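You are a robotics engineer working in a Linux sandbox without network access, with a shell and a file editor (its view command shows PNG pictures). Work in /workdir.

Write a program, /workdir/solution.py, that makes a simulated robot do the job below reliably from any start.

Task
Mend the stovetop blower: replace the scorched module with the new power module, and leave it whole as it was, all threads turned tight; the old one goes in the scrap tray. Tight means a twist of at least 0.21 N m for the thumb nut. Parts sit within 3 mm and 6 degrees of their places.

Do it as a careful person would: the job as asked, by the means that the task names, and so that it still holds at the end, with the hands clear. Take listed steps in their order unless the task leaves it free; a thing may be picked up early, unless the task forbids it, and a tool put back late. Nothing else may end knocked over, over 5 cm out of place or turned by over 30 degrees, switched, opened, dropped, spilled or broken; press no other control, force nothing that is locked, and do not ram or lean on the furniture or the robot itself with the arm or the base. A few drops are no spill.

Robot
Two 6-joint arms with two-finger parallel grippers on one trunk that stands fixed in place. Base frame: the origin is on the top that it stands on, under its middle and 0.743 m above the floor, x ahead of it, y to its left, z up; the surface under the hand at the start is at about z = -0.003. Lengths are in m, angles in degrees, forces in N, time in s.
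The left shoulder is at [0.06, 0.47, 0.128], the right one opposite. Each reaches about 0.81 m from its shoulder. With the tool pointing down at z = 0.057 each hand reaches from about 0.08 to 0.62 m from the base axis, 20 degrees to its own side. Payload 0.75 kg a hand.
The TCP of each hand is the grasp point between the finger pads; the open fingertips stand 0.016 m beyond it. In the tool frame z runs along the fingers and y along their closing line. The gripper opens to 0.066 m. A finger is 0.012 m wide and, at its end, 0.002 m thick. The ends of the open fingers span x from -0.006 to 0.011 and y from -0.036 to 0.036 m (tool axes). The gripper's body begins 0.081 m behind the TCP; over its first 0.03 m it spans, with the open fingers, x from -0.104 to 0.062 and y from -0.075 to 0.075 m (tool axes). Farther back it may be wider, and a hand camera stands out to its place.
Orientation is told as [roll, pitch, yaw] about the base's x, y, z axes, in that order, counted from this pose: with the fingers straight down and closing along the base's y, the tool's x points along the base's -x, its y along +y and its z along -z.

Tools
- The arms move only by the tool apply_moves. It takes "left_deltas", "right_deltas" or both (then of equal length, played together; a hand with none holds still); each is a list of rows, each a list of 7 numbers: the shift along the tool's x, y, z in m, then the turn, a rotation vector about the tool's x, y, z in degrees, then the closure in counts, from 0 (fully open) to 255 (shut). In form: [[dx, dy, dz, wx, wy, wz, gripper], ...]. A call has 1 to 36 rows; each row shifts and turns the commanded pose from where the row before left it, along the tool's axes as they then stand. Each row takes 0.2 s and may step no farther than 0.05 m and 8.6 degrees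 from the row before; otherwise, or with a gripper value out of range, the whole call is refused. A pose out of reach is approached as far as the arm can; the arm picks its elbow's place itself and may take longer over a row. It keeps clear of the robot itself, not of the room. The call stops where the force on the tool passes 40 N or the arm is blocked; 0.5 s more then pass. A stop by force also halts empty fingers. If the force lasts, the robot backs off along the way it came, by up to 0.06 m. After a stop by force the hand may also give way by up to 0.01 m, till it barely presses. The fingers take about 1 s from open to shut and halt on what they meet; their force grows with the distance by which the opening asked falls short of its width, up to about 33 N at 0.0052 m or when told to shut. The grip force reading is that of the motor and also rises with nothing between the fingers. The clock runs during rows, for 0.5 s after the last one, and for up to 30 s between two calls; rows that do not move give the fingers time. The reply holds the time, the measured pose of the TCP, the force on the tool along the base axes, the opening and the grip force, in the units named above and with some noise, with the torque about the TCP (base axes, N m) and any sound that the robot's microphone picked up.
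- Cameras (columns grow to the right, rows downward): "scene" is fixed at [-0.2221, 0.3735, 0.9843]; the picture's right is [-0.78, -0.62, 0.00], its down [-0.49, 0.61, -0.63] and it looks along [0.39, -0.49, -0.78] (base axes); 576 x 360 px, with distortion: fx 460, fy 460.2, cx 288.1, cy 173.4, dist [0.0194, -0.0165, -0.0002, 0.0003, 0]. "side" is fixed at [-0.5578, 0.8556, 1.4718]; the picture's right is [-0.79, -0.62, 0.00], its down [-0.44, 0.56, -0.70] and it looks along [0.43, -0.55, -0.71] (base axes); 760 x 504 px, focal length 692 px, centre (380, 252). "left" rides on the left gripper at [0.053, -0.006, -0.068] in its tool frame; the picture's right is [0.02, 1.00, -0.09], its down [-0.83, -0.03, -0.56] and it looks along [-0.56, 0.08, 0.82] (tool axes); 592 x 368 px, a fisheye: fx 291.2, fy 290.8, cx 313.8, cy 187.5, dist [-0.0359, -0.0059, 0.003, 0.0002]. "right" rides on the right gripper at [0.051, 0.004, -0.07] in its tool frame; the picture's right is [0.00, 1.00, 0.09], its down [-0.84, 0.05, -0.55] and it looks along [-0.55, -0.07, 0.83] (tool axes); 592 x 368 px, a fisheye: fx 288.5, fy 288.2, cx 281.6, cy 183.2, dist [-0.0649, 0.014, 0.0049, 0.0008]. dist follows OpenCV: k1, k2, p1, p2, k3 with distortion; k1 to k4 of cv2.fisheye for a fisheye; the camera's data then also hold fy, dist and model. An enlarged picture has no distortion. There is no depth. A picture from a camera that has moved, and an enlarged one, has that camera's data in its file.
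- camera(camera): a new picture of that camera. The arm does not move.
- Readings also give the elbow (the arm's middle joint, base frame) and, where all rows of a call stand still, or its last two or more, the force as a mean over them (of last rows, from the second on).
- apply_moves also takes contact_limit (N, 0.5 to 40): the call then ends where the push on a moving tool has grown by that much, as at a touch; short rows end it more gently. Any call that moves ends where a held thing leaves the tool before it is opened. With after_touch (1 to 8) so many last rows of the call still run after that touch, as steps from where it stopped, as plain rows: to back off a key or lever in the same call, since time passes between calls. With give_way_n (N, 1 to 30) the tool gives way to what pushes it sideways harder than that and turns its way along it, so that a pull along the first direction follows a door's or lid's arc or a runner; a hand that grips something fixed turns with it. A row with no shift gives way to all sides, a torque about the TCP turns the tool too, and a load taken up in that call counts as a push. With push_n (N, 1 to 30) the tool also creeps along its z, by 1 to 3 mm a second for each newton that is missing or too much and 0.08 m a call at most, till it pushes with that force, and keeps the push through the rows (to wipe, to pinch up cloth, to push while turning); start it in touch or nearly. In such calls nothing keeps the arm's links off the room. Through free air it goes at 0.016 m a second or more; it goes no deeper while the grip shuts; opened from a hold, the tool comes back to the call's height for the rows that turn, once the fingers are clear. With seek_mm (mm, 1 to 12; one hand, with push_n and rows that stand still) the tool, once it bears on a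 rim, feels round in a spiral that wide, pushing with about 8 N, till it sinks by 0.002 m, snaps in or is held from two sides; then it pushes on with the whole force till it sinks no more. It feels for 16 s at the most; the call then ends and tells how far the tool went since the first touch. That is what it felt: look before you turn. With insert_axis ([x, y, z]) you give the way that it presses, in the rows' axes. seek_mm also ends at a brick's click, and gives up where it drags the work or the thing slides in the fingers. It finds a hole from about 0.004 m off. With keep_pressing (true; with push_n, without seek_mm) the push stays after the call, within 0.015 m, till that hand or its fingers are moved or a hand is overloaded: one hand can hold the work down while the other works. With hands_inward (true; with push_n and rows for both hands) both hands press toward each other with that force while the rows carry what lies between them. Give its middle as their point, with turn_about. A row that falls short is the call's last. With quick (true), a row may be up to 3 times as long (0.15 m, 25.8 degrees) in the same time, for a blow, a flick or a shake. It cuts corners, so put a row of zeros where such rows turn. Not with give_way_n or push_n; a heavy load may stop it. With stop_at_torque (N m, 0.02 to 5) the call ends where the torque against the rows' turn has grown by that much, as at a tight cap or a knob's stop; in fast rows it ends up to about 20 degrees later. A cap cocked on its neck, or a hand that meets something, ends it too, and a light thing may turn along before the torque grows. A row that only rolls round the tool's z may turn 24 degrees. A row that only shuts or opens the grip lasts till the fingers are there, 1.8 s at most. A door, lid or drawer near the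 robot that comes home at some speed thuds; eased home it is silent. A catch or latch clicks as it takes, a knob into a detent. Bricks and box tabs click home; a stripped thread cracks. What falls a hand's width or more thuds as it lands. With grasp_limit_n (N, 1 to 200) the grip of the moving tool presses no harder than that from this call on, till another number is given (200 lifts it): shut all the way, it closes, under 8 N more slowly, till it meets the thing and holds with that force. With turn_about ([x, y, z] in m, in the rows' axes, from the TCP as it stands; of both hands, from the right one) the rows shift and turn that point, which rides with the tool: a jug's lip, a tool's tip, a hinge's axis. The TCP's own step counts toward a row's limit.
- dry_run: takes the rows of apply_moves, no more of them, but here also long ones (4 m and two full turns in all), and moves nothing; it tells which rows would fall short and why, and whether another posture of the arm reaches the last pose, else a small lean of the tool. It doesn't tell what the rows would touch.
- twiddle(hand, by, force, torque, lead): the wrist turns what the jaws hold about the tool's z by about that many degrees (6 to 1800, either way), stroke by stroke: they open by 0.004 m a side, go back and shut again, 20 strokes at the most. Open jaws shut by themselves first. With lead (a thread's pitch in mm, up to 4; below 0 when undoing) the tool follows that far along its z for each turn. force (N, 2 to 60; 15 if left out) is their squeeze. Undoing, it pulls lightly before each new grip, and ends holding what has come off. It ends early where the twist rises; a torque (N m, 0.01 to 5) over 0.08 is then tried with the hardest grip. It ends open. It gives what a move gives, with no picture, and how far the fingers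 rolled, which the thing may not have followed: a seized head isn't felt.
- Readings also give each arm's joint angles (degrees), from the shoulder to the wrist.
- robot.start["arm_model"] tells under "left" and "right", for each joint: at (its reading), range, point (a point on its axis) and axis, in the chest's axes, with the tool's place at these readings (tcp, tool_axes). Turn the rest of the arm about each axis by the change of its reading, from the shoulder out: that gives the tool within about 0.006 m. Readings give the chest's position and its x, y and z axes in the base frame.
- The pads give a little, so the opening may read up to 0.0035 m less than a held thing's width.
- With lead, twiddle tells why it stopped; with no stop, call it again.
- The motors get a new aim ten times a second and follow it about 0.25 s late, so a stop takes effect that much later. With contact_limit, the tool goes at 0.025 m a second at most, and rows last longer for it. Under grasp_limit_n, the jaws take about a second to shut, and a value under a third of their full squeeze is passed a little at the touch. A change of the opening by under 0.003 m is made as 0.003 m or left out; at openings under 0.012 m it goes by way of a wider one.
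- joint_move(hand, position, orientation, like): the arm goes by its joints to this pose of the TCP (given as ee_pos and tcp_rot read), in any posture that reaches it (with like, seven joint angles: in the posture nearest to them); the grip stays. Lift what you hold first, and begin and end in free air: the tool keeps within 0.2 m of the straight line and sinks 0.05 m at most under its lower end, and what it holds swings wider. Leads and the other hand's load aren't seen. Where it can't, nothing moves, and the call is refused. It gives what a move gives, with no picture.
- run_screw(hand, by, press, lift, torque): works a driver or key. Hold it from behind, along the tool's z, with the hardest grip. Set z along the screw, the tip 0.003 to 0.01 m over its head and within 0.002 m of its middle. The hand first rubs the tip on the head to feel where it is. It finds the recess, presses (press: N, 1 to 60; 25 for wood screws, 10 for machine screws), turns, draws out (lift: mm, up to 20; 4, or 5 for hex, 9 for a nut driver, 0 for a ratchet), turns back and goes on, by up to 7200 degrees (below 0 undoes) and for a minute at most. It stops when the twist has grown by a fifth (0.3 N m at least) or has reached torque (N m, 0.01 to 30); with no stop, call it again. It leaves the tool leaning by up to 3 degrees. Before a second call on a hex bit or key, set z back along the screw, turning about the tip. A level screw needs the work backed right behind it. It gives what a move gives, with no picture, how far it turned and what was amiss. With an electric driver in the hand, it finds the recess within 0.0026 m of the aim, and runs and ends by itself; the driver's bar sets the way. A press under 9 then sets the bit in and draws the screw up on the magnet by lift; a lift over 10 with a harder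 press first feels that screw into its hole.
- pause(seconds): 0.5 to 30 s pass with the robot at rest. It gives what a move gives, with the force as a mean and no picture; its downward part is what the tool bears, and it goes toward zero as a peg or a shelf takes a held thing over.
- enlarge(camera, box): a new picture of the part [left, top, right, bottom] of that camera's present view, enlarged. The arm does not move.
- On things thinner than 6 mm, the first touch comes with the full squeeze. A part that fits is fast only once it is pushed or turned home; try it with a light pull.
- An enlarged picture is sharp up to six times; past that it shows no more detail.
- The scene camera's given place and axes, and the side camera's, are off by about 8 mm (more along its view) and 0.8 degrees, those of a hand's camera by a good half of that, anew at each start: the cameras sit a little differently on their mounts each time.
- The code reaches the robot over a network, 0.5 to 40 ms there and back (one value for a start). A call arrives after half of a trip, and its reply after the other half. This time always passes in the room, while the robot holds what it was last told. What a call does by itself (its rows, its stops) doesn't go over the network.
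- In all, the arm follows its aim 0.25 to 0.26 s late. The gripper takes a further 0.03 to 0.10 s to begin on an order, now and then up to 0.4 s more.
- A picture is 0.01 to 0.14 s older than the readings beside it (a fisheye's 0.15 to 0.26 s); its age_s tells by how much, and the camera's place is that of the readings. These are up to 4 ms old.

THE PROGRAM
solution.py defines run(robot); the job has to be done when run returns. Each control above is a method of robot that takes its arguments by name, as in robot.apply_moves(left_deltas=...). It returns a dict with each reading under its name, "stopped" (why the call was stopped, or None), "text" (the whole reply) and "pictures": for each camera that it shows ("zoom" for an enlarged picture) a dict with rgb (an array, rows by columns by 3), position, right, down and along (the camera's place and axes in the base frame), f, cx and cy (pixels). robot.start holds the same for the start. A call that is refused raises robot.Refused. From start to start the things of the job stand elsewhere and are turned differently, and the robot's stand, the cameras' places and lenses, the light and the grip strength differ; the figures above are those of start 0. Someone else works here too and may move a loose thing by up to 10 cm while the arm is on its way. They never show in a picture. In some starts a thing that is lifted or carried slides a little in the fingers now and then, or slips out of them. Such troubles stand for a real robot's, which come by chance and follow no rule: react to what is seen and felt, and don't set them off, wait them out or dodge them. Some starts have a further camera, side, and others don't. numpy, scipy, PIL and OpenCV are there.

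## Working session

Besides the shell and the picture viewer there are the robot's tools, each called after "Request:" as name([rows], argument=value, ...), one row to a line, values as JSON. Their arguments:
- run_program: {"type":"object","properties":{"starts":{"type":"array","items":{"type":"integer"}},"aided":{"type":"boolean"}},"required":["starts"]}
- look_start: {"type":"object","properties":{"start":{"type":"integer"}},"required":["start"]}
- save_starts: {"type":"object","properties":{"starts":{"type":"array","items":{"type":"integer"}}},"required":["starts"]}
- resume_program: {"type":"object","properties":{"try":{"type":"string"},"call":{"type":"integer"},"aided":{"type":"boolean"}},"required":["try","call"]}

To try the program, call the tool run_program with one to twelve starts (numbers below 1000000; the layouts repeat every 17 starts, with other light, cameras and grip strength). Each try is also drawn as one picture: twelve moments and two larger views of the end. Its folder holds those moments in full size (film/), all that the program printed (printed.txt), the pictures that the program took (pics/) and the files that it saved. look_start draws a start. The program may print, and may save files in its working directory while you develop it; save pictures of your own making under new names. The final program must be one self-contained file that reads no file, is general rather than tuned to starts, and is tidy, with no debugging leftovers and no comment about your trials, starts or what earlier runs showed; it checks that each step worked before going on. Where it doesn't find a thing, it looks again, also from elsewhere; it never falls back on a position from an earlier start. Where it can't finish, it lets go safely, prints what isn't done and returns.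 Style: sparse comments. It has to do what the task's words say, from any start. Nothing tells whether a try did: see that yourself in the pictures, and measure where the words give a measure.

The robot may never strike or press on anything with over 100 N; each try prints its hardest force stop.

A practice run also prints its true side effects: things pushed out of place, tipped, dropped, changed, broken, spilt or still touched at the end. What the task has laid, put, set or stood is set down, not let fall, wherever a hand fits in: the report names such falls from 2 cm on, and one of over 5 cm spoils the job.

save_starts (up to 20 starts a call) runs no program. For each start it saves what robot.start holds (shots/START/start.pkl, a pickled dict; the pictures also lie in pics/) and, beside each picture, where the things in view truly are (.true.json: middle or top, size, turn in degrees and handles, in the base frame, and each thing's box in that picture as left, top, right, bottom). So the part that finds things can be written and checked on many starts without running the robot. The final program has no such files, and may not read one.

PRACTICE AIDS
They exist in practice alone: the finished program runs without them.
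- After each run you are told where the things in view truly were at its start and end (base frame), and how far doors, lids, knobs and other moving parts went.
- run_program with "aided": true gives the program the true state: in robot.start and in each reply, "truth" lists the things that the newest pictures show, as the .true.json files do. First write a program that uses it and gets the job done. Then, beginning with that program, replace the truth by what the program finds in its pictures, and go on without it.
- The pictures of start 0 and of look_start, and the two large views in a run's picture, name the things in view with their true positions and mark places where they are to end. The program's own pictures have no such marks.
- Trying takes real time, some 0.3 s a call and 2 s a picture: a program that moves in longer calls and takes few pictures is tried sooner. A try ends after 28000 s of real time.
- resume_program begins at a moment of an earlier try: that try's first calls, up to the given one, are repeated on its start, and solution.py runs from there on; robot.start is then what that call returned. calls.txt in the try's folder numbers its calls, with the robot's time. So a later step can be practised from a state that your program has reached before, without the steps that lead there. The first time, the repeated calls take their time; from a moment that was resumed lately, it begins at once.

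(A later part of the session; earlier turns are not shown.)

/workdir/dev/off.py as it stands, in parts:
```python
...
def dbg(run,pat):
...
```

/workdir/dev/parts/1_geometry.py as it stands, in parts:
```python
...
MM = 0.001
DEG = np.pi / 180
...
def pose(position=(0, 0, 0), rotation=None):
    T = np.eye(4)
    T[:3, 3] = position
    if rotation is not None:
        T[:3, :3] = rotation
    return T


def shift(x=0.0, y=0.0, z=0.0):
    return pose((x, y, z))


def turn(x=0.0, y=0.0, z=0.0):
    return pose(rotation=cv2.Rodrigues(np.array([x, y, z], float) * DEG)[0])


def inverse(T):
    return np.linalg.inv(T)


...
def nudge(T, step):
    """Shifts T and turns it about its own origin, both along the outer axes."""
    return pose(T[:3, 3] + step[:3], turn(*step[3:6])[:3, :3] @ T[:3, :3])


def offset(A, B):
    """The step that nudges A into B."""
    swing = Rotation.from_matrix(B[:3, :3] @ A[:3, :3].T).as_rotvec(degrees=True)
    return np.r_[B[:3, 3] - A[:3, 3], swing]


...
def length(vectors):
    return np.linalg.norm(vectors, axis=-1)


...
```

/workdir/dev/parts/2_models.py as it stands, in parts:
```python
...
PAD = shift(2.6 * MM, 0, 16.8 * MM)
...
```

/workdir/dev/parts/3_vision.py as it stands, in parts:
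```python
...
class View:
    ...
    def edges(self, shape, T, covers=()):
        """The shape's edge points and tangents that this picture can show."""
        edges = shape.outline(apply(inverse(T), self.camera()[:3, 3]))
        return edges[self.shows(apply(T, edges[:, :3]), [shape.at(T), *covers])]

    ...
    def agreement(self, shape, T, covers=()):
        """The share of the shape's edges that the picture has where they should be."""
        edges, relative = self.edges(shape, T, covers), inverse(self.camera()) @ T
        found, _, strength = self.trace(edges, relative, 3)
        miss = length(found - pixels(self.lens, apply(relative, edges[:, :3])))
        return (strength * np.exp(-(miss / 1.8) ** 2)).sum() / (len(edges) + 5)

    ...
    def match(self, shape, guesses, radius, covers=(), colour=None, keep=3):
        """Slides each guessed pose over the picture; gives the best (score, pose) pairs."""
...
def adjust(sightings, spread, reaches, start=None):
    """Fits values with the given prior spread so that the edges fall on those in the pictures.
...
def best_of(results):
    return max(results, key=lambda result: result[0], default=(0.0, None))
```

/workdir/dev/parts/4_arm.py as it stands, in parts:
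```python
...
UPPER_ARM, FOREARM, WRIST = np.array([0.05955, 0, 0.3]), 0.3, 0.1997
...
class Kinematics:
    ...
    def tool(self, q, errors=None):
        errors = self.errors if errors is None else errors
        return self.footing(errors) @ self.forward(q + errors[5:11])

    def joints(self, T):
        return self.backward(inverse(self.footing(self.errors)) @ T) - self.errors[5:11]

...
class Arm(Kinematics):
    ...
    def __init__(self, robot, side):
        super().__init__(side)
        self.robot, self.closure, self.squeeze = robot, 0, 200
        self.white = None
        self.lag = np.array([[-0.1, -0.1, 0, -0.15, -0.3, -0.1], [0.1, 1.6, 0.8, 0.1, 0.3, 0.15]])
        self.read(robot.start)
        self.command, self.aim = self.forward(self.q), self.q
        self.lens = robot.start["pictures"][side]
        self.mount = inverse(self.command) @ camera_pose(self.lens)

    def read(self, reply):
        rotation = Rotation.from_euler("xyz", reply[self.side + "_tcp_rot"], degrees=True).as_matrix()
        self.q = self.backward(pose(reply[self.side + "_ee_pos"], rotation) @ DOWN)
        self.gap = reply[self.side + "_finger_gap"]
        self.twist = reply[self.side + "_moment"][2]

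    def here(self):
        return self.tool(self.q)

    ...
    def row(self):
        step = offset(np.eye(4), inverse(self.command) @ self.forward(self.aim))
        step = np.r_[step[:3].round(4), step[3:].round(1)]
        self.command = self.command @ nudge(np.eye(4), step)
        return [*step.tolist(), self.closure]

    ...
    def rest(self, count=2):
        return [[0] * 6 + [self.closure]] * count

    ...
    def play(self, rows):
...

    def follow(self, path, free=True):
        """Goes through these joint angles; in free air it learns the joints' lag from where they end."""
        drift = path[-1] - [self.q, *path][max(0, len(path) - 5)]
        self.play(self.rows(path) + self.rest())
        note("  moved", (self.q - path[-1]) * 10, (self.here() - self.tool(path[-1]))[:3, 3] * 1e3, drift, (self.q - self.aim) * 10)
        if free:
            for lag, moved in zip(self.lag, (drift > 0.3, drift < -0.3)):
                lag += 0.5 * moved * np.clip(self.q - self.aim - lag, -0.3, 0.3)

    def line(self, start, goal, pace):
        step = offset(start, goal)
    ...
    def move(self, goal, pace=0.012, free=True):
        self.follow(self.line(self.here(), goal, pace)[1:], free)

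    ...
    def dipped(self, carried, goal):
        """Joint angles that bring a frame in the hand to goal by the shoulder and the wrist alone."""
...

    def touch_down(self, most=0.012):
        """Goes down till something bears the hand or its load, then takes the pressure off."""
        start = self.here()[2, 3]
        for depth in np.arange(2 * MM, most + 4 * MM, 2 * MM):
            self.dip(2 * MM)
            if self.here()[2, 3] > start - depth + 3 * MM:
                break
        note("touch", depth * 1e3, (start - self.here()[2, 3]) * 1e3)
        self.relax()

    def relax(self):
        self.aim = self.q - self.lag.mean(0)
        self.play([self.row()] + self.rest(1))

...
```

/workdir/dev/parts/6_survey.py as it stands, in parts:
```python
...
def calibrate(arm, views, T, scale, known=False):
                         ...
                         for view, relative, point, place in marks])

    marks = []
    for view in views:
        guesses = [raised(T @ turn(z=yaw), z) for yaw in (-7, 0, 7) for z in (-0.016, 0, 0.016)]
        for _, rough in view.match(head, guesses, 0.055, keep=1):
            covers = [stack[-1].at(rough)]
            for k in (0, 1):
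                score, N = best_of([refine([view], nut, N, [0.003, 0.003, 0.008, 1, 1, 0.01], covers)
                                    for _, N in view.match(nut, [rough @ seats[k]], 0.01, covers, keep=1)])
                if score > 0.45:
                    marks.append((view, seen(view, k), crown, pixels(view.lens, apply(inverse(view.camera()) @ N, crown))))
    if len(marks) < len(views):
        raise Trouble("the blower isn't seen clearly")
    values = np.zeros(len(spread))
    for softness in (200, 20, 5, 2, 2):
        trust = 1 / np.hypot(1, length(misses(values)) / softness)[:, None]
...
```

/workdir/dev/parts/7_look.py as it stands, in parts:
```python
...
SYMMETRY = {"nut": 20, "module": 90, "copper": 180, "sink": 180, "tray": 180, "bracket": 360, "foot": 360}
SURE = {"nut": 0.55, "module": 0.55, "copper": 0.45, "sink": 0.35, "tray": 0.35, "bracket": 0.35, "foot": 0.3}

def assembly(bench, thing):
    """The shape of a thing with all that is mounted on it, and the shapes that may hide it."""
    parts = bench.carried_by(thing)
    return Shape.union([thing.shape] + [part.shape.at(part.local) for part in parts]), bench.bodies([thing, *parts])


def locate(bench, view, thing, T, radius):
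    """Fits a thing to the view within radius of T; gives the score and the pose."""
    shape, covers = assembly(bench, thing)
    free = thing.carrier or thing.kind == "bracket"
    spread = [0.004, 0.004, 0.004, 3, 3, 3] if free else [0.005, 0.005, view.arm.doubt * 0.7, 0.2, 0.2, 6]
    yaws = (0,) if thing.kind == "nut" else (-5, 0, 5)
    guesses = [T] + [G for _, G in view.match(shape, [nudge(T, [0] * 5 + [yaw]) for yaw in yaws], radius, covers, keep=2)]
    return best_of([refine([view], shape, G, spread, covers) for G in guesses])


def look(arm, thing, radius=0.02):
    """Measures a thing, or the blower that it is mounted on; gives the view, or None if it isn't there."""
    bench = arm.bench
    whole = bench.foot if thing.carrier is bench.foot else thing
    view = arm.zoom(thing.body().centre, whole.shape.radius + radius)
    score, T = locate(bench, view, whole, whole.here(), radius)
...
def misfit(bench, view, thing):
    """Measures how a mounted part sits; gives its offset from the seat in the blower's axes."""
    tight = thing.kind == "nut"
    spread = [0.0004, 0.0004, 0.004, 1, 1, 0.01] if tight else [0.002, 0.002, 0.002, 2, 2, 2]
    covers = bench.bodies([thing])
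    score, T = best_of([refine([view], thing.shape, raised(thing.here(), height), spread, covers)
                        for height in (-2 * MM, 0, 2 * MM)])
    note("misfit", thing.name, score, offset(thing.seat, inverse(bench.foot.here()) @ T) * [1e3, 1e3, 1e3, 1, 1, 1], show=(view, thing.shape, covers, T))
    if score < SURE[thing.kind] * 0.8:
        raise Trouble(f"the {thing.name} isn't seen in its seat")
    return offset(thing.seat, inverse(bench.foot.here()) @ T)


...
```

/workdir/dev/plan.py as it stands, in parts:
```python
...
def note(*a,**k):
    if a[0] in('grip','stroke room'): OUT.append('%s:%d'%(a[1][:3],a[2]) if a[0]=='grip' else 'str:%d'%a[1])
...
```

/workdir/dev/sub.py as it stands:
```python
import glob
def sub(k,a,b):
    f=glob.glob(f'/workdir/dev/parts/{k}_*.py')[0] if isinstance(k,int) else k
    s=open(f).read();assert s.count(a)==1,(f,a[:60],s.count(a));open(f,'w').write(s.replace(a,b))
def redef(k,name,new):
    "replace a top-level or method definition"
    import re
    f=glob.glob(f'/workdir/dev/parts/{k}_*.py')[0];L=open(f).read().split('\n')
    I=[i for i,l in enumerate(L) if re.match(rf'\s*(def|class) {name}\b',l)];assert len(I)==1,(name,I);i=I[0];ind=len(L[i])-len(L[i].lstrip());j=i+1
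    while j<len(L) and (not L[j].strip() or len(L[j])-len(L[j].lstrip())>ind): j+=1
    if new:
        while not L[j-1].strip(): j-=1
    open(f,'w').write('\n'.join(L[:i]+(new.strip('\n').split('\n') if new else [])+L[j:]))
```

View /workdir/pics/m.png

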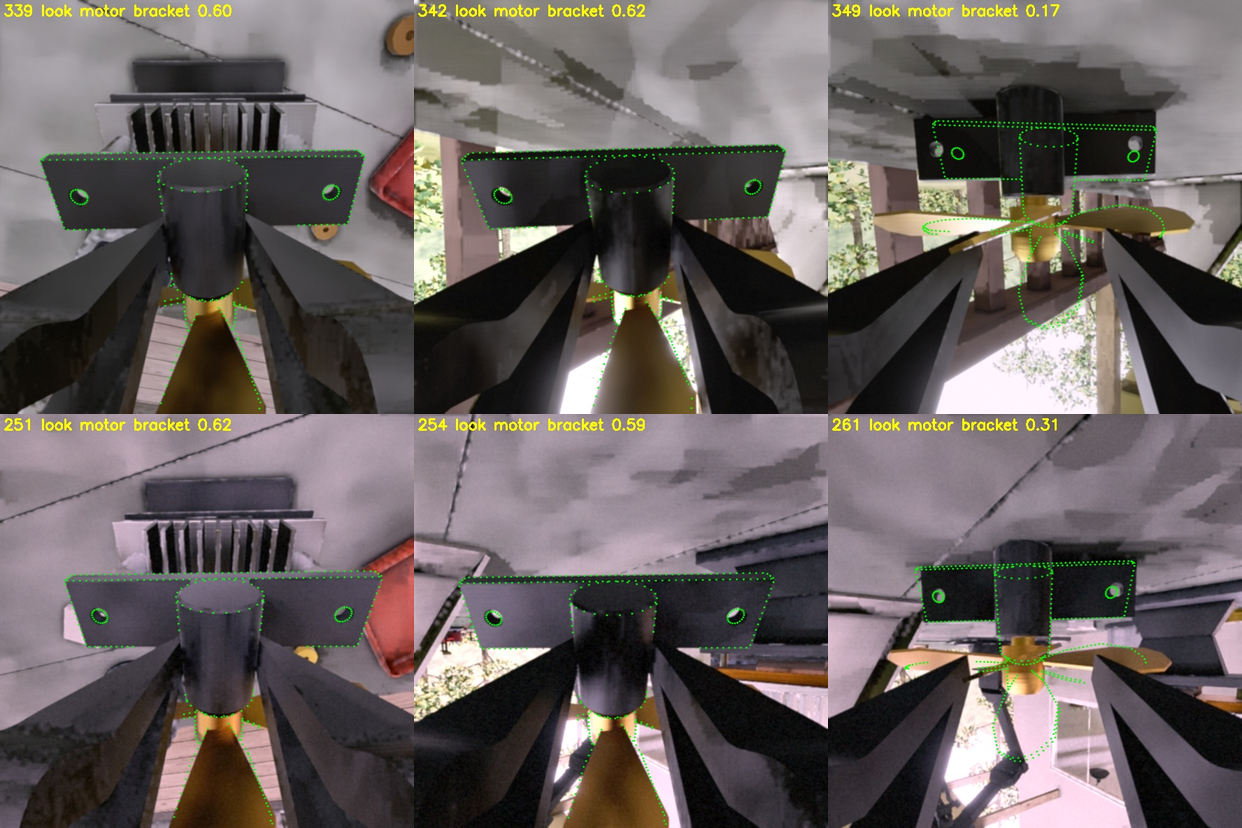

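```bash
cd /workdir && cat > /tmp/e.py <<'E'
import sys;sys.path.insert(0,'/workdir/dev')
from sub import *
sub(4,'''        self.white = None
        self.lag = np.array([[-0.1, -0.1, 0, -0.15, -0.3, -0.1], [0.1, 1.6, 0.8, 0.1, 0.3, 0.15]])
''','''        self.white, self.load = None, 0
        self.lag = np.array([[-0.1, -0.4, -0.4, -0.15, -0.3, -0.1], [0.1, 0.6, -0.05, 0.1, 0.3, 0.15]])
''')
redef(4,'rows','''
    def lags(self, q):
        """How far each joint trails a rising and a falling command; weight adds to it."""
        upper, fore, hand = np.sin(np.cumsum(q[[1, 2, 4]] + [11, -11, 0]) * DEG) * [0.306, FOREARM, WRIST]
        elbow = fore + 0.35 * hand + self.load * (fore + hand)
        return self.lag + np.outer([1.4, 3], [0, elbow + (1.6 + self.load) * upper, elbow, 0, 0, 0])

    def rows(self, path, start=None):
        last, rows = self.q if start is None else start, []
        for q in path:
            moving = abs(q - last) > 0.1
            self.aim = np.where(moving, q - np.where(q > last, *self.lags(q)), self.aim)
            last = np.where(moving, q, last)
            rows.append(self.row())
        return rows
''')
redef(4,'follow','''
    def follow(self, path, free=True):
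        """Goes through these joint angles; in free air it learns the joints' lag from where they end."""
        drift = path[-1] - [self.q, *path][max(0, len(path) - 5)]
        self.play(self.rows(path) + self.rest())
        note("  moved", (self.q - path[-1]) * 10, (self.here() - self.tool(path[-1]))[:3, 3] * 1e3, drift, (self.q - self.aim) * 10)
        if free:
            news = np.clip(self.q - self.aim - self.lags(self.q), -0.6, 0.6) * [drift > 0.3, drift < -0.3]
            self.lag += 0.7 * news - 0.4 * news.clip(-0.2, 0.2)
''')
redef(4,'settle','')
redef(4,'trim','''
    def trim(self, carried, goal, tolerance):
        """Small steps stick, so each wrist joint that is off draws back and runs up again."""
        for _ in range(5):
            q = self.dipped(carried, goal)
            miss = abs(q - self.q) * DEG * [0, 0, 0, 0.22, 0.22, 0.05]
            if length(miss) < tolerance:
                break
            wrong = miss > 0.55 * tolerance
            self.follow([np.where(wrong, q - back, self.q) for back in (0.8, 0.8, 0.8, 0.4, 0, 0)])

    def nod(self, depth):
        return np.array([0, depth / length(self.here()[:2, 3] - self.shoulder[:2]) / DEG, 0, 0, 0, 0])

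    def align(self, carried, goal, height, tolerance, pace=0.008):
        """Brings a frame in the hand down to that height over goal, the last stretch by the shoulder alone."""
        self.move(self.tool(self.joints(goal @ inverse(carried)) - self.nod(height + 0.011)), pace)
        for above in (height + 5 * MM, height, height):
            if above > 0:
                self.trim(carried, goal, tolerance)
            depth = (self.here() @ carried - goal)[2, 3] - above
            if depth > 1.2 * MM:
                self.dip(depth)
''')
redef(4,'dip','''
    def dip(self, depth, free=True):
        self.follow([self.q + self.nod(depth * k / 3) for k in (1, 2, 3)], free)
''')
redef(4,'touch_down','''
    def touch_down(self):
        """Goes down till something bears the hand or its load, then takes the pressure off."""
        for _ in range(6):
            start = self.here()[2, 3]
            self.dip(5 * MM, free=False)
            note("touch", (start - self.here()[2, 3]) * 1e3)
            if start - self.here()[2, 3] < 2 * MM:
                break
        self.relax()
''')
sub(4,"self.aim = self.q - self.lag.mean(0)","self.aim = self.q - self.lags(self.q).mean(0)")
E
python3 /tmp/e.py; ./lg '025_start62' 294 | grep -v "=====" | cut -c1-110
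```

```text
295 grip heat sink 15.00
297 look blower .74 [.1 0 -.2 0 -.1 -.2]
303 closed heat sink -.37 [.4 .1 .1 0 .4 -.1]
305 look heat sink .74 [.4 0 0 .1 0 .4]
307 look heat sink .36 [2.9 2.4 .4 -2.3 -1.7 4.2]
311 touch 6.00 2.39
315 look heat sink .77 [-4.7 -4.9 .6 -.1 0 -6.6]
316 grip copper plate 10.98
318 look blower .66 [.4 -.7 -.4 -.1 -.1 .1]
323 closed copper plate -.55 [-.6 -1.3 -2.2 -.1 .2 -.2]
325 look copper plate .72 [-.3 0 -.5 1.1 -.7 -.1]
327 look copper plate .50 [.2 -.4 -2.6 -1.7 1.8 .8]
331 touch 6.00 2.50
335 look copper plate .72 [-.4 -.1 -1.1 0 0 -.6]
337 confirm scrap tray .53 [24.3 -307.1 -8.1]
338 grip scorched module 10.79
340 look blower .60 [-.6 -.4 -.3 .1 .1 .6]
343 closed scorched module -1.15 [.2 -.4 -1.0 .3 .2 .2]
345 look scorched module .75 [0 .2 .1 .5 .2 -.2]
347 look scorched module .75 [-.4 1.8 -1.8 4.5 1.9 .5]
352 touch 8.00 3.20
356 look scorched module .73 [-.1 -1.1 3.3 .1 0 .4]
357 grip power module 7.83
359 look power module .44 [7.1 15.1 0 0 0 -3.6]
385 confirm power module .65 [107.3 -3.4 -13.3]
386 grip power module 7.83
388 look power module .47 [5.5 13.1 .3 0 0 -3.5]
414 confirm power module .68 [107.1 -3.2 -12.8]
415 grip power module 7.83
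417 look power module .78 [5.6 13.2 7.5 0 0 -3.6]
417 grip power module 10.79
419 look power module .77 [-.3 .2 .3 .1 0 -.1]
424 closed power module -1.15 [-.8 .6 -.3 .1 .2 0]
426 look power module .71 [-.5 1.4 -.4 .1 -.2 .1]
428 look power module .75 [0 -.3 -.2 0 .2 0]
431 look power module .77 [-.2 .2 .3 .4 -.1 -.1]
438 touch 10.00 6.59
439 mounted power module [-.9 -1.1 .4 -.7 .3 -.1]
442 look blower .62 [-.6 -1.2 -.1 .1 0 .1]
442 misfit power module .81 [.1 0 .6 .1 1.2 -.3]
443 grip copper plate 10.33
445 look copper plate .71 [-.2 .2 -.3 0 0 -.1]
450 closed copper plate -.55 [-.1 .1 -.3 .1 -.2 .2]
452 look copper plate .74 [.1 -.1 .1 .6 -.7 .2]
454 look copper plate .76 [-.3 .3 -.6 .1 -.7 -.2]
458 look copper plate .76 [.1 .2 0 .2 .6 -.1]
458 entry 0 0 [3.6 5.3] [.2 .3 57.5 -1.0 .8 0]
463 touch 8.00 3.68
464 mounted copper plate [.2 -.1 -.3 -.4 .1 0]
467 look blower .69 [.5 -.1 0 0 0 .2]
467 misfit copper plate .80 [.6 0 1.4 .2 -.7 .1]
468 grip heat sink 15.00
470 look heat sink .74 [-.1 0 -.1 0 0 0]
474 closed heat sink -.37 [.3 0 -.1 0 -.1 .2]
476 look heat sink .73 [.1 -.4 0 -.1 .1 -.1]
478 look heat sink .74 [0 -.1 .1 -.1 .1 .2]
486 look heat sink .74 [.2 .1 -.1 .1 0 0]
486 entry 0 0 [2.5 4.1] [-.4 -.4 51.2 -1.0 .4 -.2]
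490 touch 6.00 2.26
491 mounted heat sink [0 .5 1.0 -.2 -.1 .2]
494 look blower .73 [-.5 .2 .7 0 0 -.2]
494 misfit heat sink .75 [0 0 0 -.1 0 .2]
495 grip motor bracket .00
495 Traceback (most recent call last):
```

```bash
cd /workdir && ./sh_ 3 0.7 '62:305,307,315,325,327,335,345,347,426'
```

```text
9
```

View /workdir/pics/m.png

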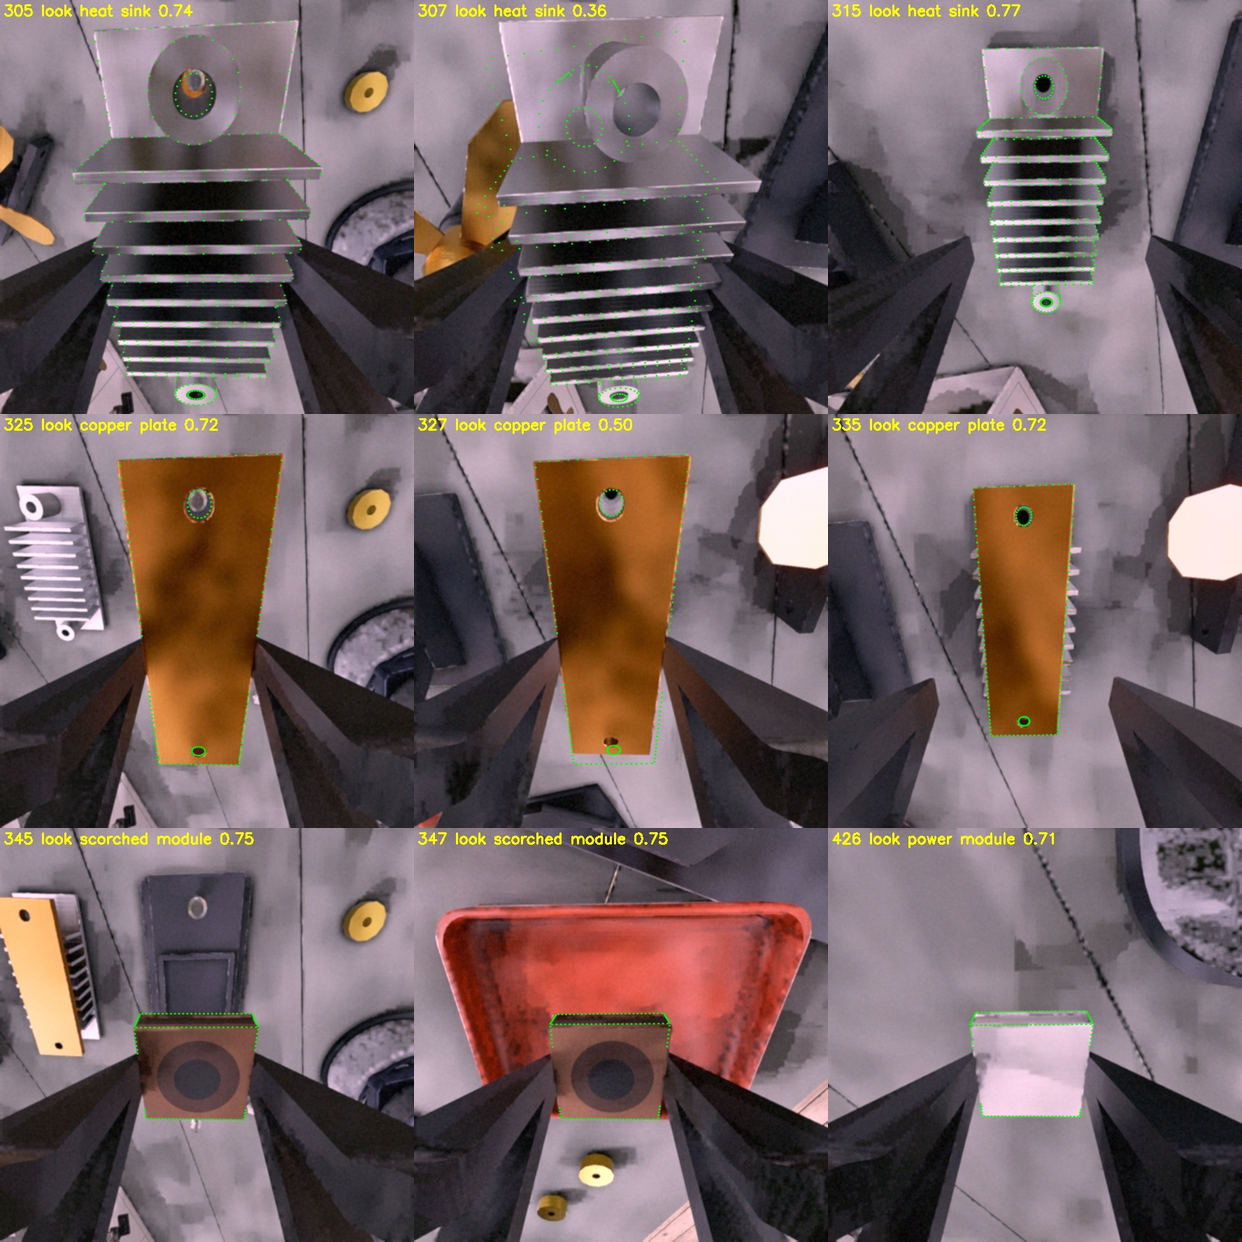

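```bash
cd /workdir && for s in 54 62 66; do for n in first second; do echo -n "$s $n: "; ./lg "025_start$s" | grep "misfit $n" | sed 's/.*\[//' | awk '{printf "%s ", $3}'; echo; done; ./lg "025_start$s" | grep "tuned\|stroke room"; done; ./lg 025_start62 | grep " step " | head -22;  ./lg 025_start66 | grep " step " | head -12
```

```text
54 first: .6 .8 1.3 1.7 2.0 2.3 2.7 3.1 3.5 3.8 4.3 4.8 5.0 5.4 5.7 6.1 6.3 6.7 7.0 7.3 7.5 7.7 7.5 9.4 
54 second: 1.3 1.2 1.2 1.6 1.9 2.3 2.6 2.7 3.0 3.3 3.4 3.9 4.2 4.5 4.9 5.5 6.0 6.1 6.5 7.0 7.2 7.4 7.3 9.6 
50 tuned [249.7 117.5 -5.1] -109.75 107.20
78 stroke room 40 110.00 [-55.5 1.8 98.8 -1.4 79.4 122.1]
173 stroke room 40 70.00 [-66.5 15.2 80.8 -1.5 84.2 150.1]
62 first: 1.7 2.0 2.5 2.9 3.2 3.5 4.0 4.2 4.6 4.9 5.3 5.6 6.1 6.2 9.4 
62 second: .8 .9 1.2 1.8 2.5 2.9 3.7 4.2 4.8 5.4 5.9 6.2 6.1 9.2 
50 tuned [155.0 -143.5 -5.3] -108.88 93.13
57 stroke room 50 -70.00 [72.2 6.5 96.4 3.0 76.6 71.8]
153 stroke room 80 40.00 [74.0 -11.8 117.6 3.1 73.6 -37.3]
66 first: .7 .9 1.3 1.6 1.8 2.3 2.7 3.1 3.2 3.8 3.9 4.3 4.5 5.0 5.3 5.9 6.1 6.5 6.8 7.0 7.4 7.7 7.7 9.8 
66 second: 2.9 3.3 3.7 4.5 4.9 5.7 6.3 6.6 7.4 7.7 7.6 14.4 
50 tuned [157.0 -3.0 -4.5] -65.24 93.15
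102 stroke room 50 -70.00 [81.7 34.5 54.5 -5.7 92.6 36.1]
248 stroke room 80 40.00 [76.2 15.9 83.9 -6.1 81.7 -82.0]
62 step 17 -.30 03 21.40 -3.05
63 step 9 -.27 07 21.40 -3.06
64 step 1 -.11 07 21.40 -3.07
65 step -7 -.47 07 21.40 -3.07
66 step -15 -.37 05 21.40 -3.05
67 step -23 -.38 05 21.40 -3.17
68 step 17 -.37 05 21.40 -3.77
69 step 9 -.48 02 21.40 -3.78
70 step 1 -.60 01 21.40 -3.78
71 step -7 -.63 01 21.40 -3.78
161 step 32 -.66 -.15 22.70 -.67
162 step 24 -.56 06 22.10 -.78
163 step 16 -1.40 -.32 21.40 -.91
164 step 8 -1.34 -.26 21.40 -.91
165 step 0 -1.18 -.23 21.40 -.72
166 step -8 -.76 -.13 21.40 -.72
167 step -16 -.40 04 21.40 -.72
168 step -24 -.41 09 21.40 -.73
169 step -32 -.25 09 21.40 -.74
170 step -40 -.53 09 21.40 -.73
111 step 17 -1.32 -.32 22.90 -6.66
112 step 9 -1.00 -.16 22.90 -6.69
113 step 1 -.86 -.20 22.90 -6.66
114 step -7 -.27 07 22.90 -6.68
115 step -15 -.57 .02 22.90 -6.59
116 step -23 -.72 06 22.90 -6.58
117 step 17 -.59 09 22.60 -5.82
118 step 9 -.23 04 22.60 -6.07
119 step 1 -.33 08 22.60 -6.07
120 step -7 -.51 08 22.60 -5.86
257 step 32 -.26 03 22.60 -2.06
258 step 24 -.59 09 22.60 -2.07
```

```bash
cd /workdir
cat > /tmp/e.py <<'E'
import sys;sys.path.insert(0,'/workdir/dev')
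from sub import *
sub(7,'SURE = {"nut": 0.55, "module": 0.55, "copper": 0.45, "sink": 0.35, "tray": 0.35, "bracket": 0.35, "foot": 0.3}',
 'SURE = {"nut": 0.5, "module": 0.56, "copper": 0.54, "sink": 0.54, "tray": 0.35, "bracket": 0.42, "foot": 0.4}')
redef(7,'locate','''
def locate(bench, view, thing, T, radius):
    """Fits a thing to the view within radius of T; gives the score and the pose."""
    shape, covers = assembly(bench, thing)
    guesses, spread = [T], np.array([0.005, 0.005, view.arm.doubt, 0.2, 0.2, 6])
    if thing.carrier or thing.kind == "bracket":
        tool, spread = view.tool() @ shift(z=0.01), np.array([0.004, 0.004, 0.004, 3, 3, 3])
        guesses += [tool @ turn(*tilt) @ inverse(tool) @ T for tilt in ((0, 8), (0, -8), (0, 18), (0, -18), (8, 0), (-8, 0))]
    yaws = (0,) if thing.kind == "nut" else (-10, -5, 0, 5, 10)
    guesses += [G for _, G in view.match(shape, [nudge(T, [0] * 5 + [yaw]) for yaw in yaws], radius, covers, keep=2)]
    near = refine(view, shape, T, spread, covers)
    _, T = best_of([refine(view, shape, G, 2 * spread, covers, (20, 14, 9, 6, 4, 3)) for G in guesses] + [near])
    far = refine(view, shape, T, spread, covers)
    return far if far[0] > near[0] + 0.015 else near
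''')
redef(3,'refine','''
def refine(view, shape, T, spread, covers=(), reaches=(8, 5, 3, 3, 3)):
    """How well the shape fits the view near T, and the pose at which it does."""
    camera = inverse(view.camera())
    sighting = view, view.edges(shape, T, covers), lambda step: camera @ nudge(T, step)
    fitted = nudge(T, adjust([sighting], spread, reaches))
    return view.agreement(shape, fitted, covers), fitted
''')
sub(6,"refine([view], nut","refine(view, nut")
sub(7,"refine([view], thing.shape","refine(view, thing.shape")
E
python3 /tmp/e.py; cat > dev/t.py <<'E'
exec(open('off.py').read())
K=[1e3,1e3,1e3,1,1,1]
for n,J,(v,name,T) in dbg('025_start62','0[2-4]*_look'):
    if name=='blower' and int(n[3:7])<290: continue
    th=next(t for t in J.bench.things if t.name==name);t=time.time()
    s,G=locate(J.bench,v,th,th.here(),0.012 if th.carrier else 0.02)
    tl=inverse(v.tool())
    print(n,name,'%.2f'%s,(offset(tl@th.here(),tl@G)*K).round(1),'vs old',(offset(T,G)*K).round(1),'%.1fs'%(time.time()-t))
E
cd dev && python3 t.py
```

```text
62:0230_look second nut 0.68 [-0.5 -0.3  0.5 -0.7  0.1 -0.1] vs old [0. 0. 0. 0. 0. 0.] 0.1s
62:0232_look second nut 0.63 [-0.2  0.1 -0.  -0.7  0.1 -0.1] vs old [0. 0. 0. 0. 0. 0.] 0.1s
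62:0239_look second nut 0.60 [-0.  -0.1 -0.   0.1 -0.  -0.9] vs old [ 0. -0.  0.  0. -0.  0.] 0.0s
62:0251_look motor bracket 0.62 [ 0.5  0.1 -0.4  0.3  1.4  0. ] vs old [ 0. -0. -0.  0. -0. -0.] 0.2s
62:0254_look motor bracket 0.59 [-0.3  0.   0.5  0.2  0.1 -0. ] vs old [0. 0. 0. 0. 0. 0.] 0.2s
62:0261_look motor bracket 0.35 [ 3.5 -0.6 -6.1 -1.6 -5.  -0.8] vs old [ 0.9 -3.   0.5  2.5  1.6  2.2] 0.2s
62:0297_look blower 0.74 [-0.  -0.1  0.2  0.1 -0.   0.2] vs old [ 0.  0. -0.  0.  0.  0.] 0.4s
62:0305_look heat sink 0.74 [-0.2 -0.4 -0.   0.  -0.2 -0.4] vs old [ 0.  -0.  -0.   0.1 -0.1 -0. ] 0.3s
62:0307_look heat sink 0.54 [ 9.4 -0.6 -3.3  6.3  4.   0.7] vs old [ -4.7 -11.7   2.7  -3.   -3.5  -5. ] 0.3s
62:0315_look heat sink 0.77 [ 6.3  2.7 -0.5  0.1 -0.2  6.6] vs old [-0. -0.  0. -0.  0.  0.] 0.2s
62:0318_look blower 0.66 [ 0.5 -0.6  0.5  0.1 -0.  -0.1] vs old [-0.  0. -0.  0.  0.  0.] 0.3s
62:0325_look copper plate 0.72 [ 0.1  0.1  0.   0.  -0.6 -0. ] vs old [ 0.1 -0.1  0.5 -0.5  0.5  0.2] 0.1s
62:0327_look copper plate 0.78 [-0.1 -0.3  5.3 -0.4  0.6 -0.1] vs old [-0.4  0.4 -2.8  2.1 -2.4 -0.7] 0.1s
62:0335_look copper plate 0.74 [-0.4 -0.5  1.8  0.  -0.8  0.3] vs old [-0.2  0.1 -0.8 -0.7  0.3  0.2] 0.1s
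62:0340_look blower 0.60 [ 0.5  0.4  0.3 -0.1 -0.1 -0.6] vs old [-0.  0. -0.  0.  0. -0.] 0.3s
62:0345_look scorched module 0.75 [-0.2  0.  -0.1 -0.4 -0.4  0.1] vs old [-0.   0.  -0.   0.   0.1  0.1] 0.1s
62:0347_look scorched module 0.75 [-1.8 -0.2  1.8 -0.5 -4.8 -0.5] vs old [0. 0. 0. 0. 0. 0.] 0.1s
62:0356_look scorched module 0.74 [ 1.4  0.4 -3.3  0.  -0.1 -0.4] vs old [ 0.  -0.   0.1 -0.  -0.  -0. ] 0.1s
62:0359_look power module 0.77 [ 4.9 14.1 -8.1 -0.5  0.   3.6] vs old [-2.  -1.4  8.6  0.  -0.  -0. ] 0.1s
62:0388_look power module 0.79 [ 4.7 14.1 -7.7 -0.5  0.1  3.6] vs old [-0.3  0.5  8.   0.1  0.  -0.1] 0.1s
62:0417_look power module 0.79 [ 4.3 13.9 -7.3 -0.5  0.1  3.5] vs old [-0.   0.   0.2  0.1  0.   0. ] 0.1s
62:0419_look power module 0.77 [-0.   0.4 -0.4 -0.  -0.1  0.1] vs old [-0. -0.  0. -0.  0.  0.] 0.1s
62:0426_look power module 0.71 [-0.8  1.3  0.3  0.  -0.2 -0.2] vs old [-0.   0.   0.   0.   0.1  0. ] 0.1s
62:0428_look power module 0.75 [ 0.3 -0.1  0.2 -0.1  0.1  0. ] vs old [0. 0. 0. 0. 0. 0.] 0.1s
62:0431_look power module 0.77 [-0.   0.3 -0.3 -0.  -0.2 -0. ] vs old [-0.  -0.1  0.1 -0.1  0.1  0.1] 0.1s
62:0442_look blower 0.62 [ 1.3  0.1  0.1 -0.  -0.1 -0.1] vs old [ 0.  0. -0.  0. -0. -0.] 0.3s
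62:0445_look copper plate 0.71 [-0.1  0.2  0.3  0.  -0.   0.1] vs old [ 0.  0. -0.  0. -0.  0.] 0.1s
62:0452_look copper plate 0.74 [ 0.1 -0.1 -0.1  0.5 -0.8 -0.2] vs old [0. 0. 0. 0. 0. 0.] 0.1s
62:0454_look copper plate 0.75 [-0.1  0.4  0.1 -0.5  0.2 -0. ] vs old [ 0.  -0.1  0.5 -0.1  1.2  0.2] 0.2s
62:0458_look copper plate 0.76 [-0.2 -0.  -0.  -0.6 -0.   0. ] vs old [0. 0. 0. 0. 0. 0.] 0.2s
62:0467_look blower 0.69 [-0.  -0.5  0.  -0.   0.1 -0.2] vs old [ 0.  0. -0. -0.  0. -0.] 0.3s
62:0470_look heat sink 0.74 [-0.1 -0.1  0.1  0.   0.  -0. ] vs old [-0. -0. -0.  0.  0. -0.] 0.2s
62:0476_look heat sink 0.72 [-0.3  0.3 -0.   0.  -0.1  0.1] vs old [-0. -0. -0. -0.  0. -0.] 0.3s
62:0478_look heat sink 0.74 [ 0.1 -0.1 -0.1 -0.   0.2 -0.2] vs old [0. 0. 0. 0. 0. 0.] 0.3s
62:0486_look heat sink 0.74 [-0.2 -0.1  0.1  0.  -0.1  0. ] vs old [0. 0. 0. 0. 0. 0.] 0.3s
62:0494_look blower 0.72 [-0.1  0.8 -0.7 -0.1 -0.  -0.2] vs old [-0.2  0.1 -0.   0.1  0.2  0.4] 0.4s
```

```bash
cd /workdir && cat > dev/t.py <<'E'
exec(open('off.py').read())
K=[1e3,1e3,1e3,1,1,1]
for n,J,(v,name,T) in dbg('025_start62','0307_look'):
    th=next(t for t in J.bench.things if t.name==name);shape,covers=assembly(J.bench,th);tool=v.tool()@PAD;R=[];rng=np.random.default_rng(0)
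    sp=np.array([0.004, 0.004, 0.004, 3, 3, 3])
    for i in range(150):
        G=tool@nudge(np.eye(4),rng.normal(size=6)*[.003,.001,.003,8,5,2])@inverse(tool)@th.here()
        s,G=refine(v,shape,G,2*sp,covers,(20,14,9,6,4,3));R.append(refine(v,shape,G,sp,covers))
    R.sort(key=lambda r:-r[0]);tl=inverse(tool)
    for s,G in R[:12]: print('%.2f'%s,(offset(tl@th.here(),tl@G)*K).round(1))
    print(v.gap,(tl@th.here())[:3,3]*1e3)
E
cd dev && python3 t.py
```

```text
0.75 [ 1.  -0.7 -2.8  6.4  3.9  0.6]
0.75 [ 1.  -0.7 -2.8  6.3  3.9  0.6]
0.75 [ 1.  -0.7 -2.8  6.3  3.9  0.6]
0.75 [ 1.  -0.7 -2.8  6.3  3.9  0.6]
0.75 [ 1.  -0.7 -2.8  6.3  3.9  0.6]
0.75 [ 1.  -0.7 -2.8  6.3  3.9  0.6]
0.75 [ 1.  -0.7 -2.8  6.3  3.9  0.6]
0.74 [ 0.9 -0.7 -2.7  6.2  3.9  0.6]
0.58 [ 0.5  0.2 -2.3  5.6  3.7 -0.1]
0.46 [ 0.8 -1.6 -3.2  8.2  3.3  1.1]
0.45 [-4.  -2.   0.5  4.9  2.  -1.5]
0.44 [ 1.  -0.2 -1.7  5.5  2.2  0.8]
0.0466 [ 0.03991122 -0.17445693  1.8716246 ]
```

```bash
cd /workdir && cat > /tmp/e.py <<'E'
import sys;sys.path.insert(0,'/workdir/dev')
from sub import *
redef(7,'locate','''
def locate(bench, view, thing, T, radius):
    """Fits a thing to the view within radius of T; gives the score and the pose."""
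    shape, covers = assembly(bench, thing)
    spread, steps = np.array([0.004, 0.004, 0.004, 3, 3, 3]), [[0] * 5 + [yaw] for yaw in (0, -5, 5, -10, 10)]
    if thing.carrier:
        _, across, along = view.tool()[:3, :3].T
        steps = [np.r_[slide * MM * along, tilt * across] for slide in range(-6, 9, 2) for tilt in range(-12, 13, 2)]
    elif thing.kind != "bracket":
        spread = np.array([0.005, 0.005, view.arm.doubt, 0.2, 0.2, 6])
    near = refine(view, shape, T, spread, covers)
    if near[0] > SURE[thing.kind] + 0.13:
        return near
    guesses = [T] + [G for _, G in view.match(shape, [nudge(T, step) for step in steps], radius, covers, keep=6)]
    _, T = best_of([refine(view, shape, G, 2 * spread, covers, (20, 14, 9, 6, 4, 3)[first:])
                    for G in guesses for first in (0, 2)])
    far = refine(view, shape, T, spread, covers)
    return far if far[0] > near[0] + 0.015 else near
''')
E
python3 /tmp/e.py; cat > dev/t.py <<'E'
exec(open('off.py').read())
K=[1e3,1e3,1e3,1,1,1];rng=np.random.default_rng(0)
for n,J,(v,name,T) in dbg('025_start62','0[2-4]*_look'):
    th=next(t for t in J.bench.things if t.name==name)
    if not th.carrier: continue
    s,G=locate(J.bench,v,th,th.here(),0.012);tool=v.tool();out=[];t=time.time()
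    for i in range(5):
        P=tool@nudge(np.eye(4),rng.uniform(-1,1,size=6)*[.006,.001,.006,1,8,1])@inverse(tool)@G
        s2,G2=locate(J.bench,v,th,P,0.012);d=offset(G,G2)*K;out.append('%.2f %.1f/%.1f'%(s2,length(d[:3]),length(d[3:5])))
    print(n,name,'%.2f'%s,' | '.join(out),'%.1fs'%((time.time()-t)/5))
E
cd dev && python3 t.py
```

```text
62:0230_look second nut 0.68 0.67 0.4/0.6 | 0.67 0.2/0.6 | 0.67 0.0/0.3 | 0.68 0.0/0.2 | 0.68 0.0/0.2 0.3s
62:0232_look second nut 0.63 0.62 0.2/0.2 | 0.62 0.1/0.3 | 0.62 0.1/0.4 | 0.62 0.1/0.5 | 0.62 0.1/0.5 0.4s
62:0251_look motor bracket 0.62 0.62 0.0/0.0 | 0.62 0.0/0.0 | 0.62 0.0/0.1 | 0.62 0.0/0.0 | 0.62 0.0/0.0 1.0s
62:0254_look motor bracket 0.59 0.26 11.1/5.7 | 0.59 0.0/0.0 | 0.59 0.0/0.0 | 0.59 0.0/0.0 | 0.27 3.9/4.1 0.4s
62:0305_look heat sink 0.74 0.74 0.1/0.0 | 0.74 0.1/0.0 | 0.73 0.1/0.1 | 0.74 0.1/0.0 | 0.74 0.1/0.1 1.3s
62:0307_look heat sink 0.75 0.75 0.0/0.0 | 0.75 0.0/0.0 | 0.75 0.0/0.0 | 0.75 0.0/0.0 | 0.75 0.0/0.0 1.4s
62:0325_look copper plate 0.72 0.72 0.6/1.0 | 0.72 0.6/1.0 | 0.68 1.1/0.4 | 0.72 0.6/1.1 | 0.72 0.6/0.7 0.6s
62:0327_look copper plate 0.77 0.77 0.0/0.0 | 0.77 0.0/0.0 | 0.68 1.3/0.7 | 0.77 0.0/0.0 | 0.77 0.0/0.0 0.8s
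62:0345_look scorched module 0.75 0.75 0.0/0.0 | 0.75 0.0/0.0 | 0.75 0.0/0.0 | 0.75 0.0/0.0 | 0.75 0.0/0.0 0.6s
62:0347_look scorched module 0.75 0.75 0.1/0.2 | 0.75 0.1/0.2 | 0.75 0.1/0.2 | 0.75 0.1/0.3 | 0.76 1.9/16.0 0.5s
62:0426_look power module 0.71 0.71 0.0/0.1 | 0.71 0.0/0.1 | 0.71 0.0/0.1 | 0.71 0.0/0.1 | 0.71 0.0/0.1 0.4s
62:0428_look power module 0.75 0.70 3.6/20.4 | 0.79 3.6/20.4 | 0.76 3.6/20.4 | 0.75 0.0/0.0 | 0.75 0.0/0.0 0.5s
62:0431_look power module 0.77 0.77 0.0/0.0 | 0.77 0.0/0.0 | 0.76 0.0/0.0 | 0.77 0.0/0.0 | 0.77 0.0/0.0 0.6s
62:0452_look copper plate 0.74 0.74 0.0/0.0 | 0.74 0.6/0.6 | 0.74 0.0/0.0 | 0.74 0.0/0.0 | 0.74 0.0/0.0 0.9s
62:0454_look copper plate 0.75 0.75 0.5/0.7 | 0.76 0.5/1.4 | 0.76 0.5/1.4 | 0.69 1.1/0.5 | 0.76 0.6/1.5 0.4s
62:0458_look copper plate 0.76 0.76 0.0/0.1 | 0.76 0.0/0.1 | 0.76 0.0/0.1 | 0.76 0.0/0.2 | 0.77 0.0/0.0 0.7s
62:0476_look heat sink 0.72 0.72 0.0/0.0 | 0.72 0.0/0.0 | 0.72 0.0/0.0 | 0.72 0.0/0.0 | 0.72 0.0/0.0 1.4s
62:0478_look heat sink 0.74 0.74 0.0/0.0 | 0.73 0.0/0.1 | 0.74 0.0/0.0 | 0.74 0.0/0.0 | 0.74 0.0/0.0 1.1s
62:0486_look heat sink 0.74 0.75 0.2/0.3 | 0.74 0.0/0.0 | 0.75 0.2/0.3 | 0.74 0.2/0.3 | 0.75 0.2/0.3 1.3s
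```

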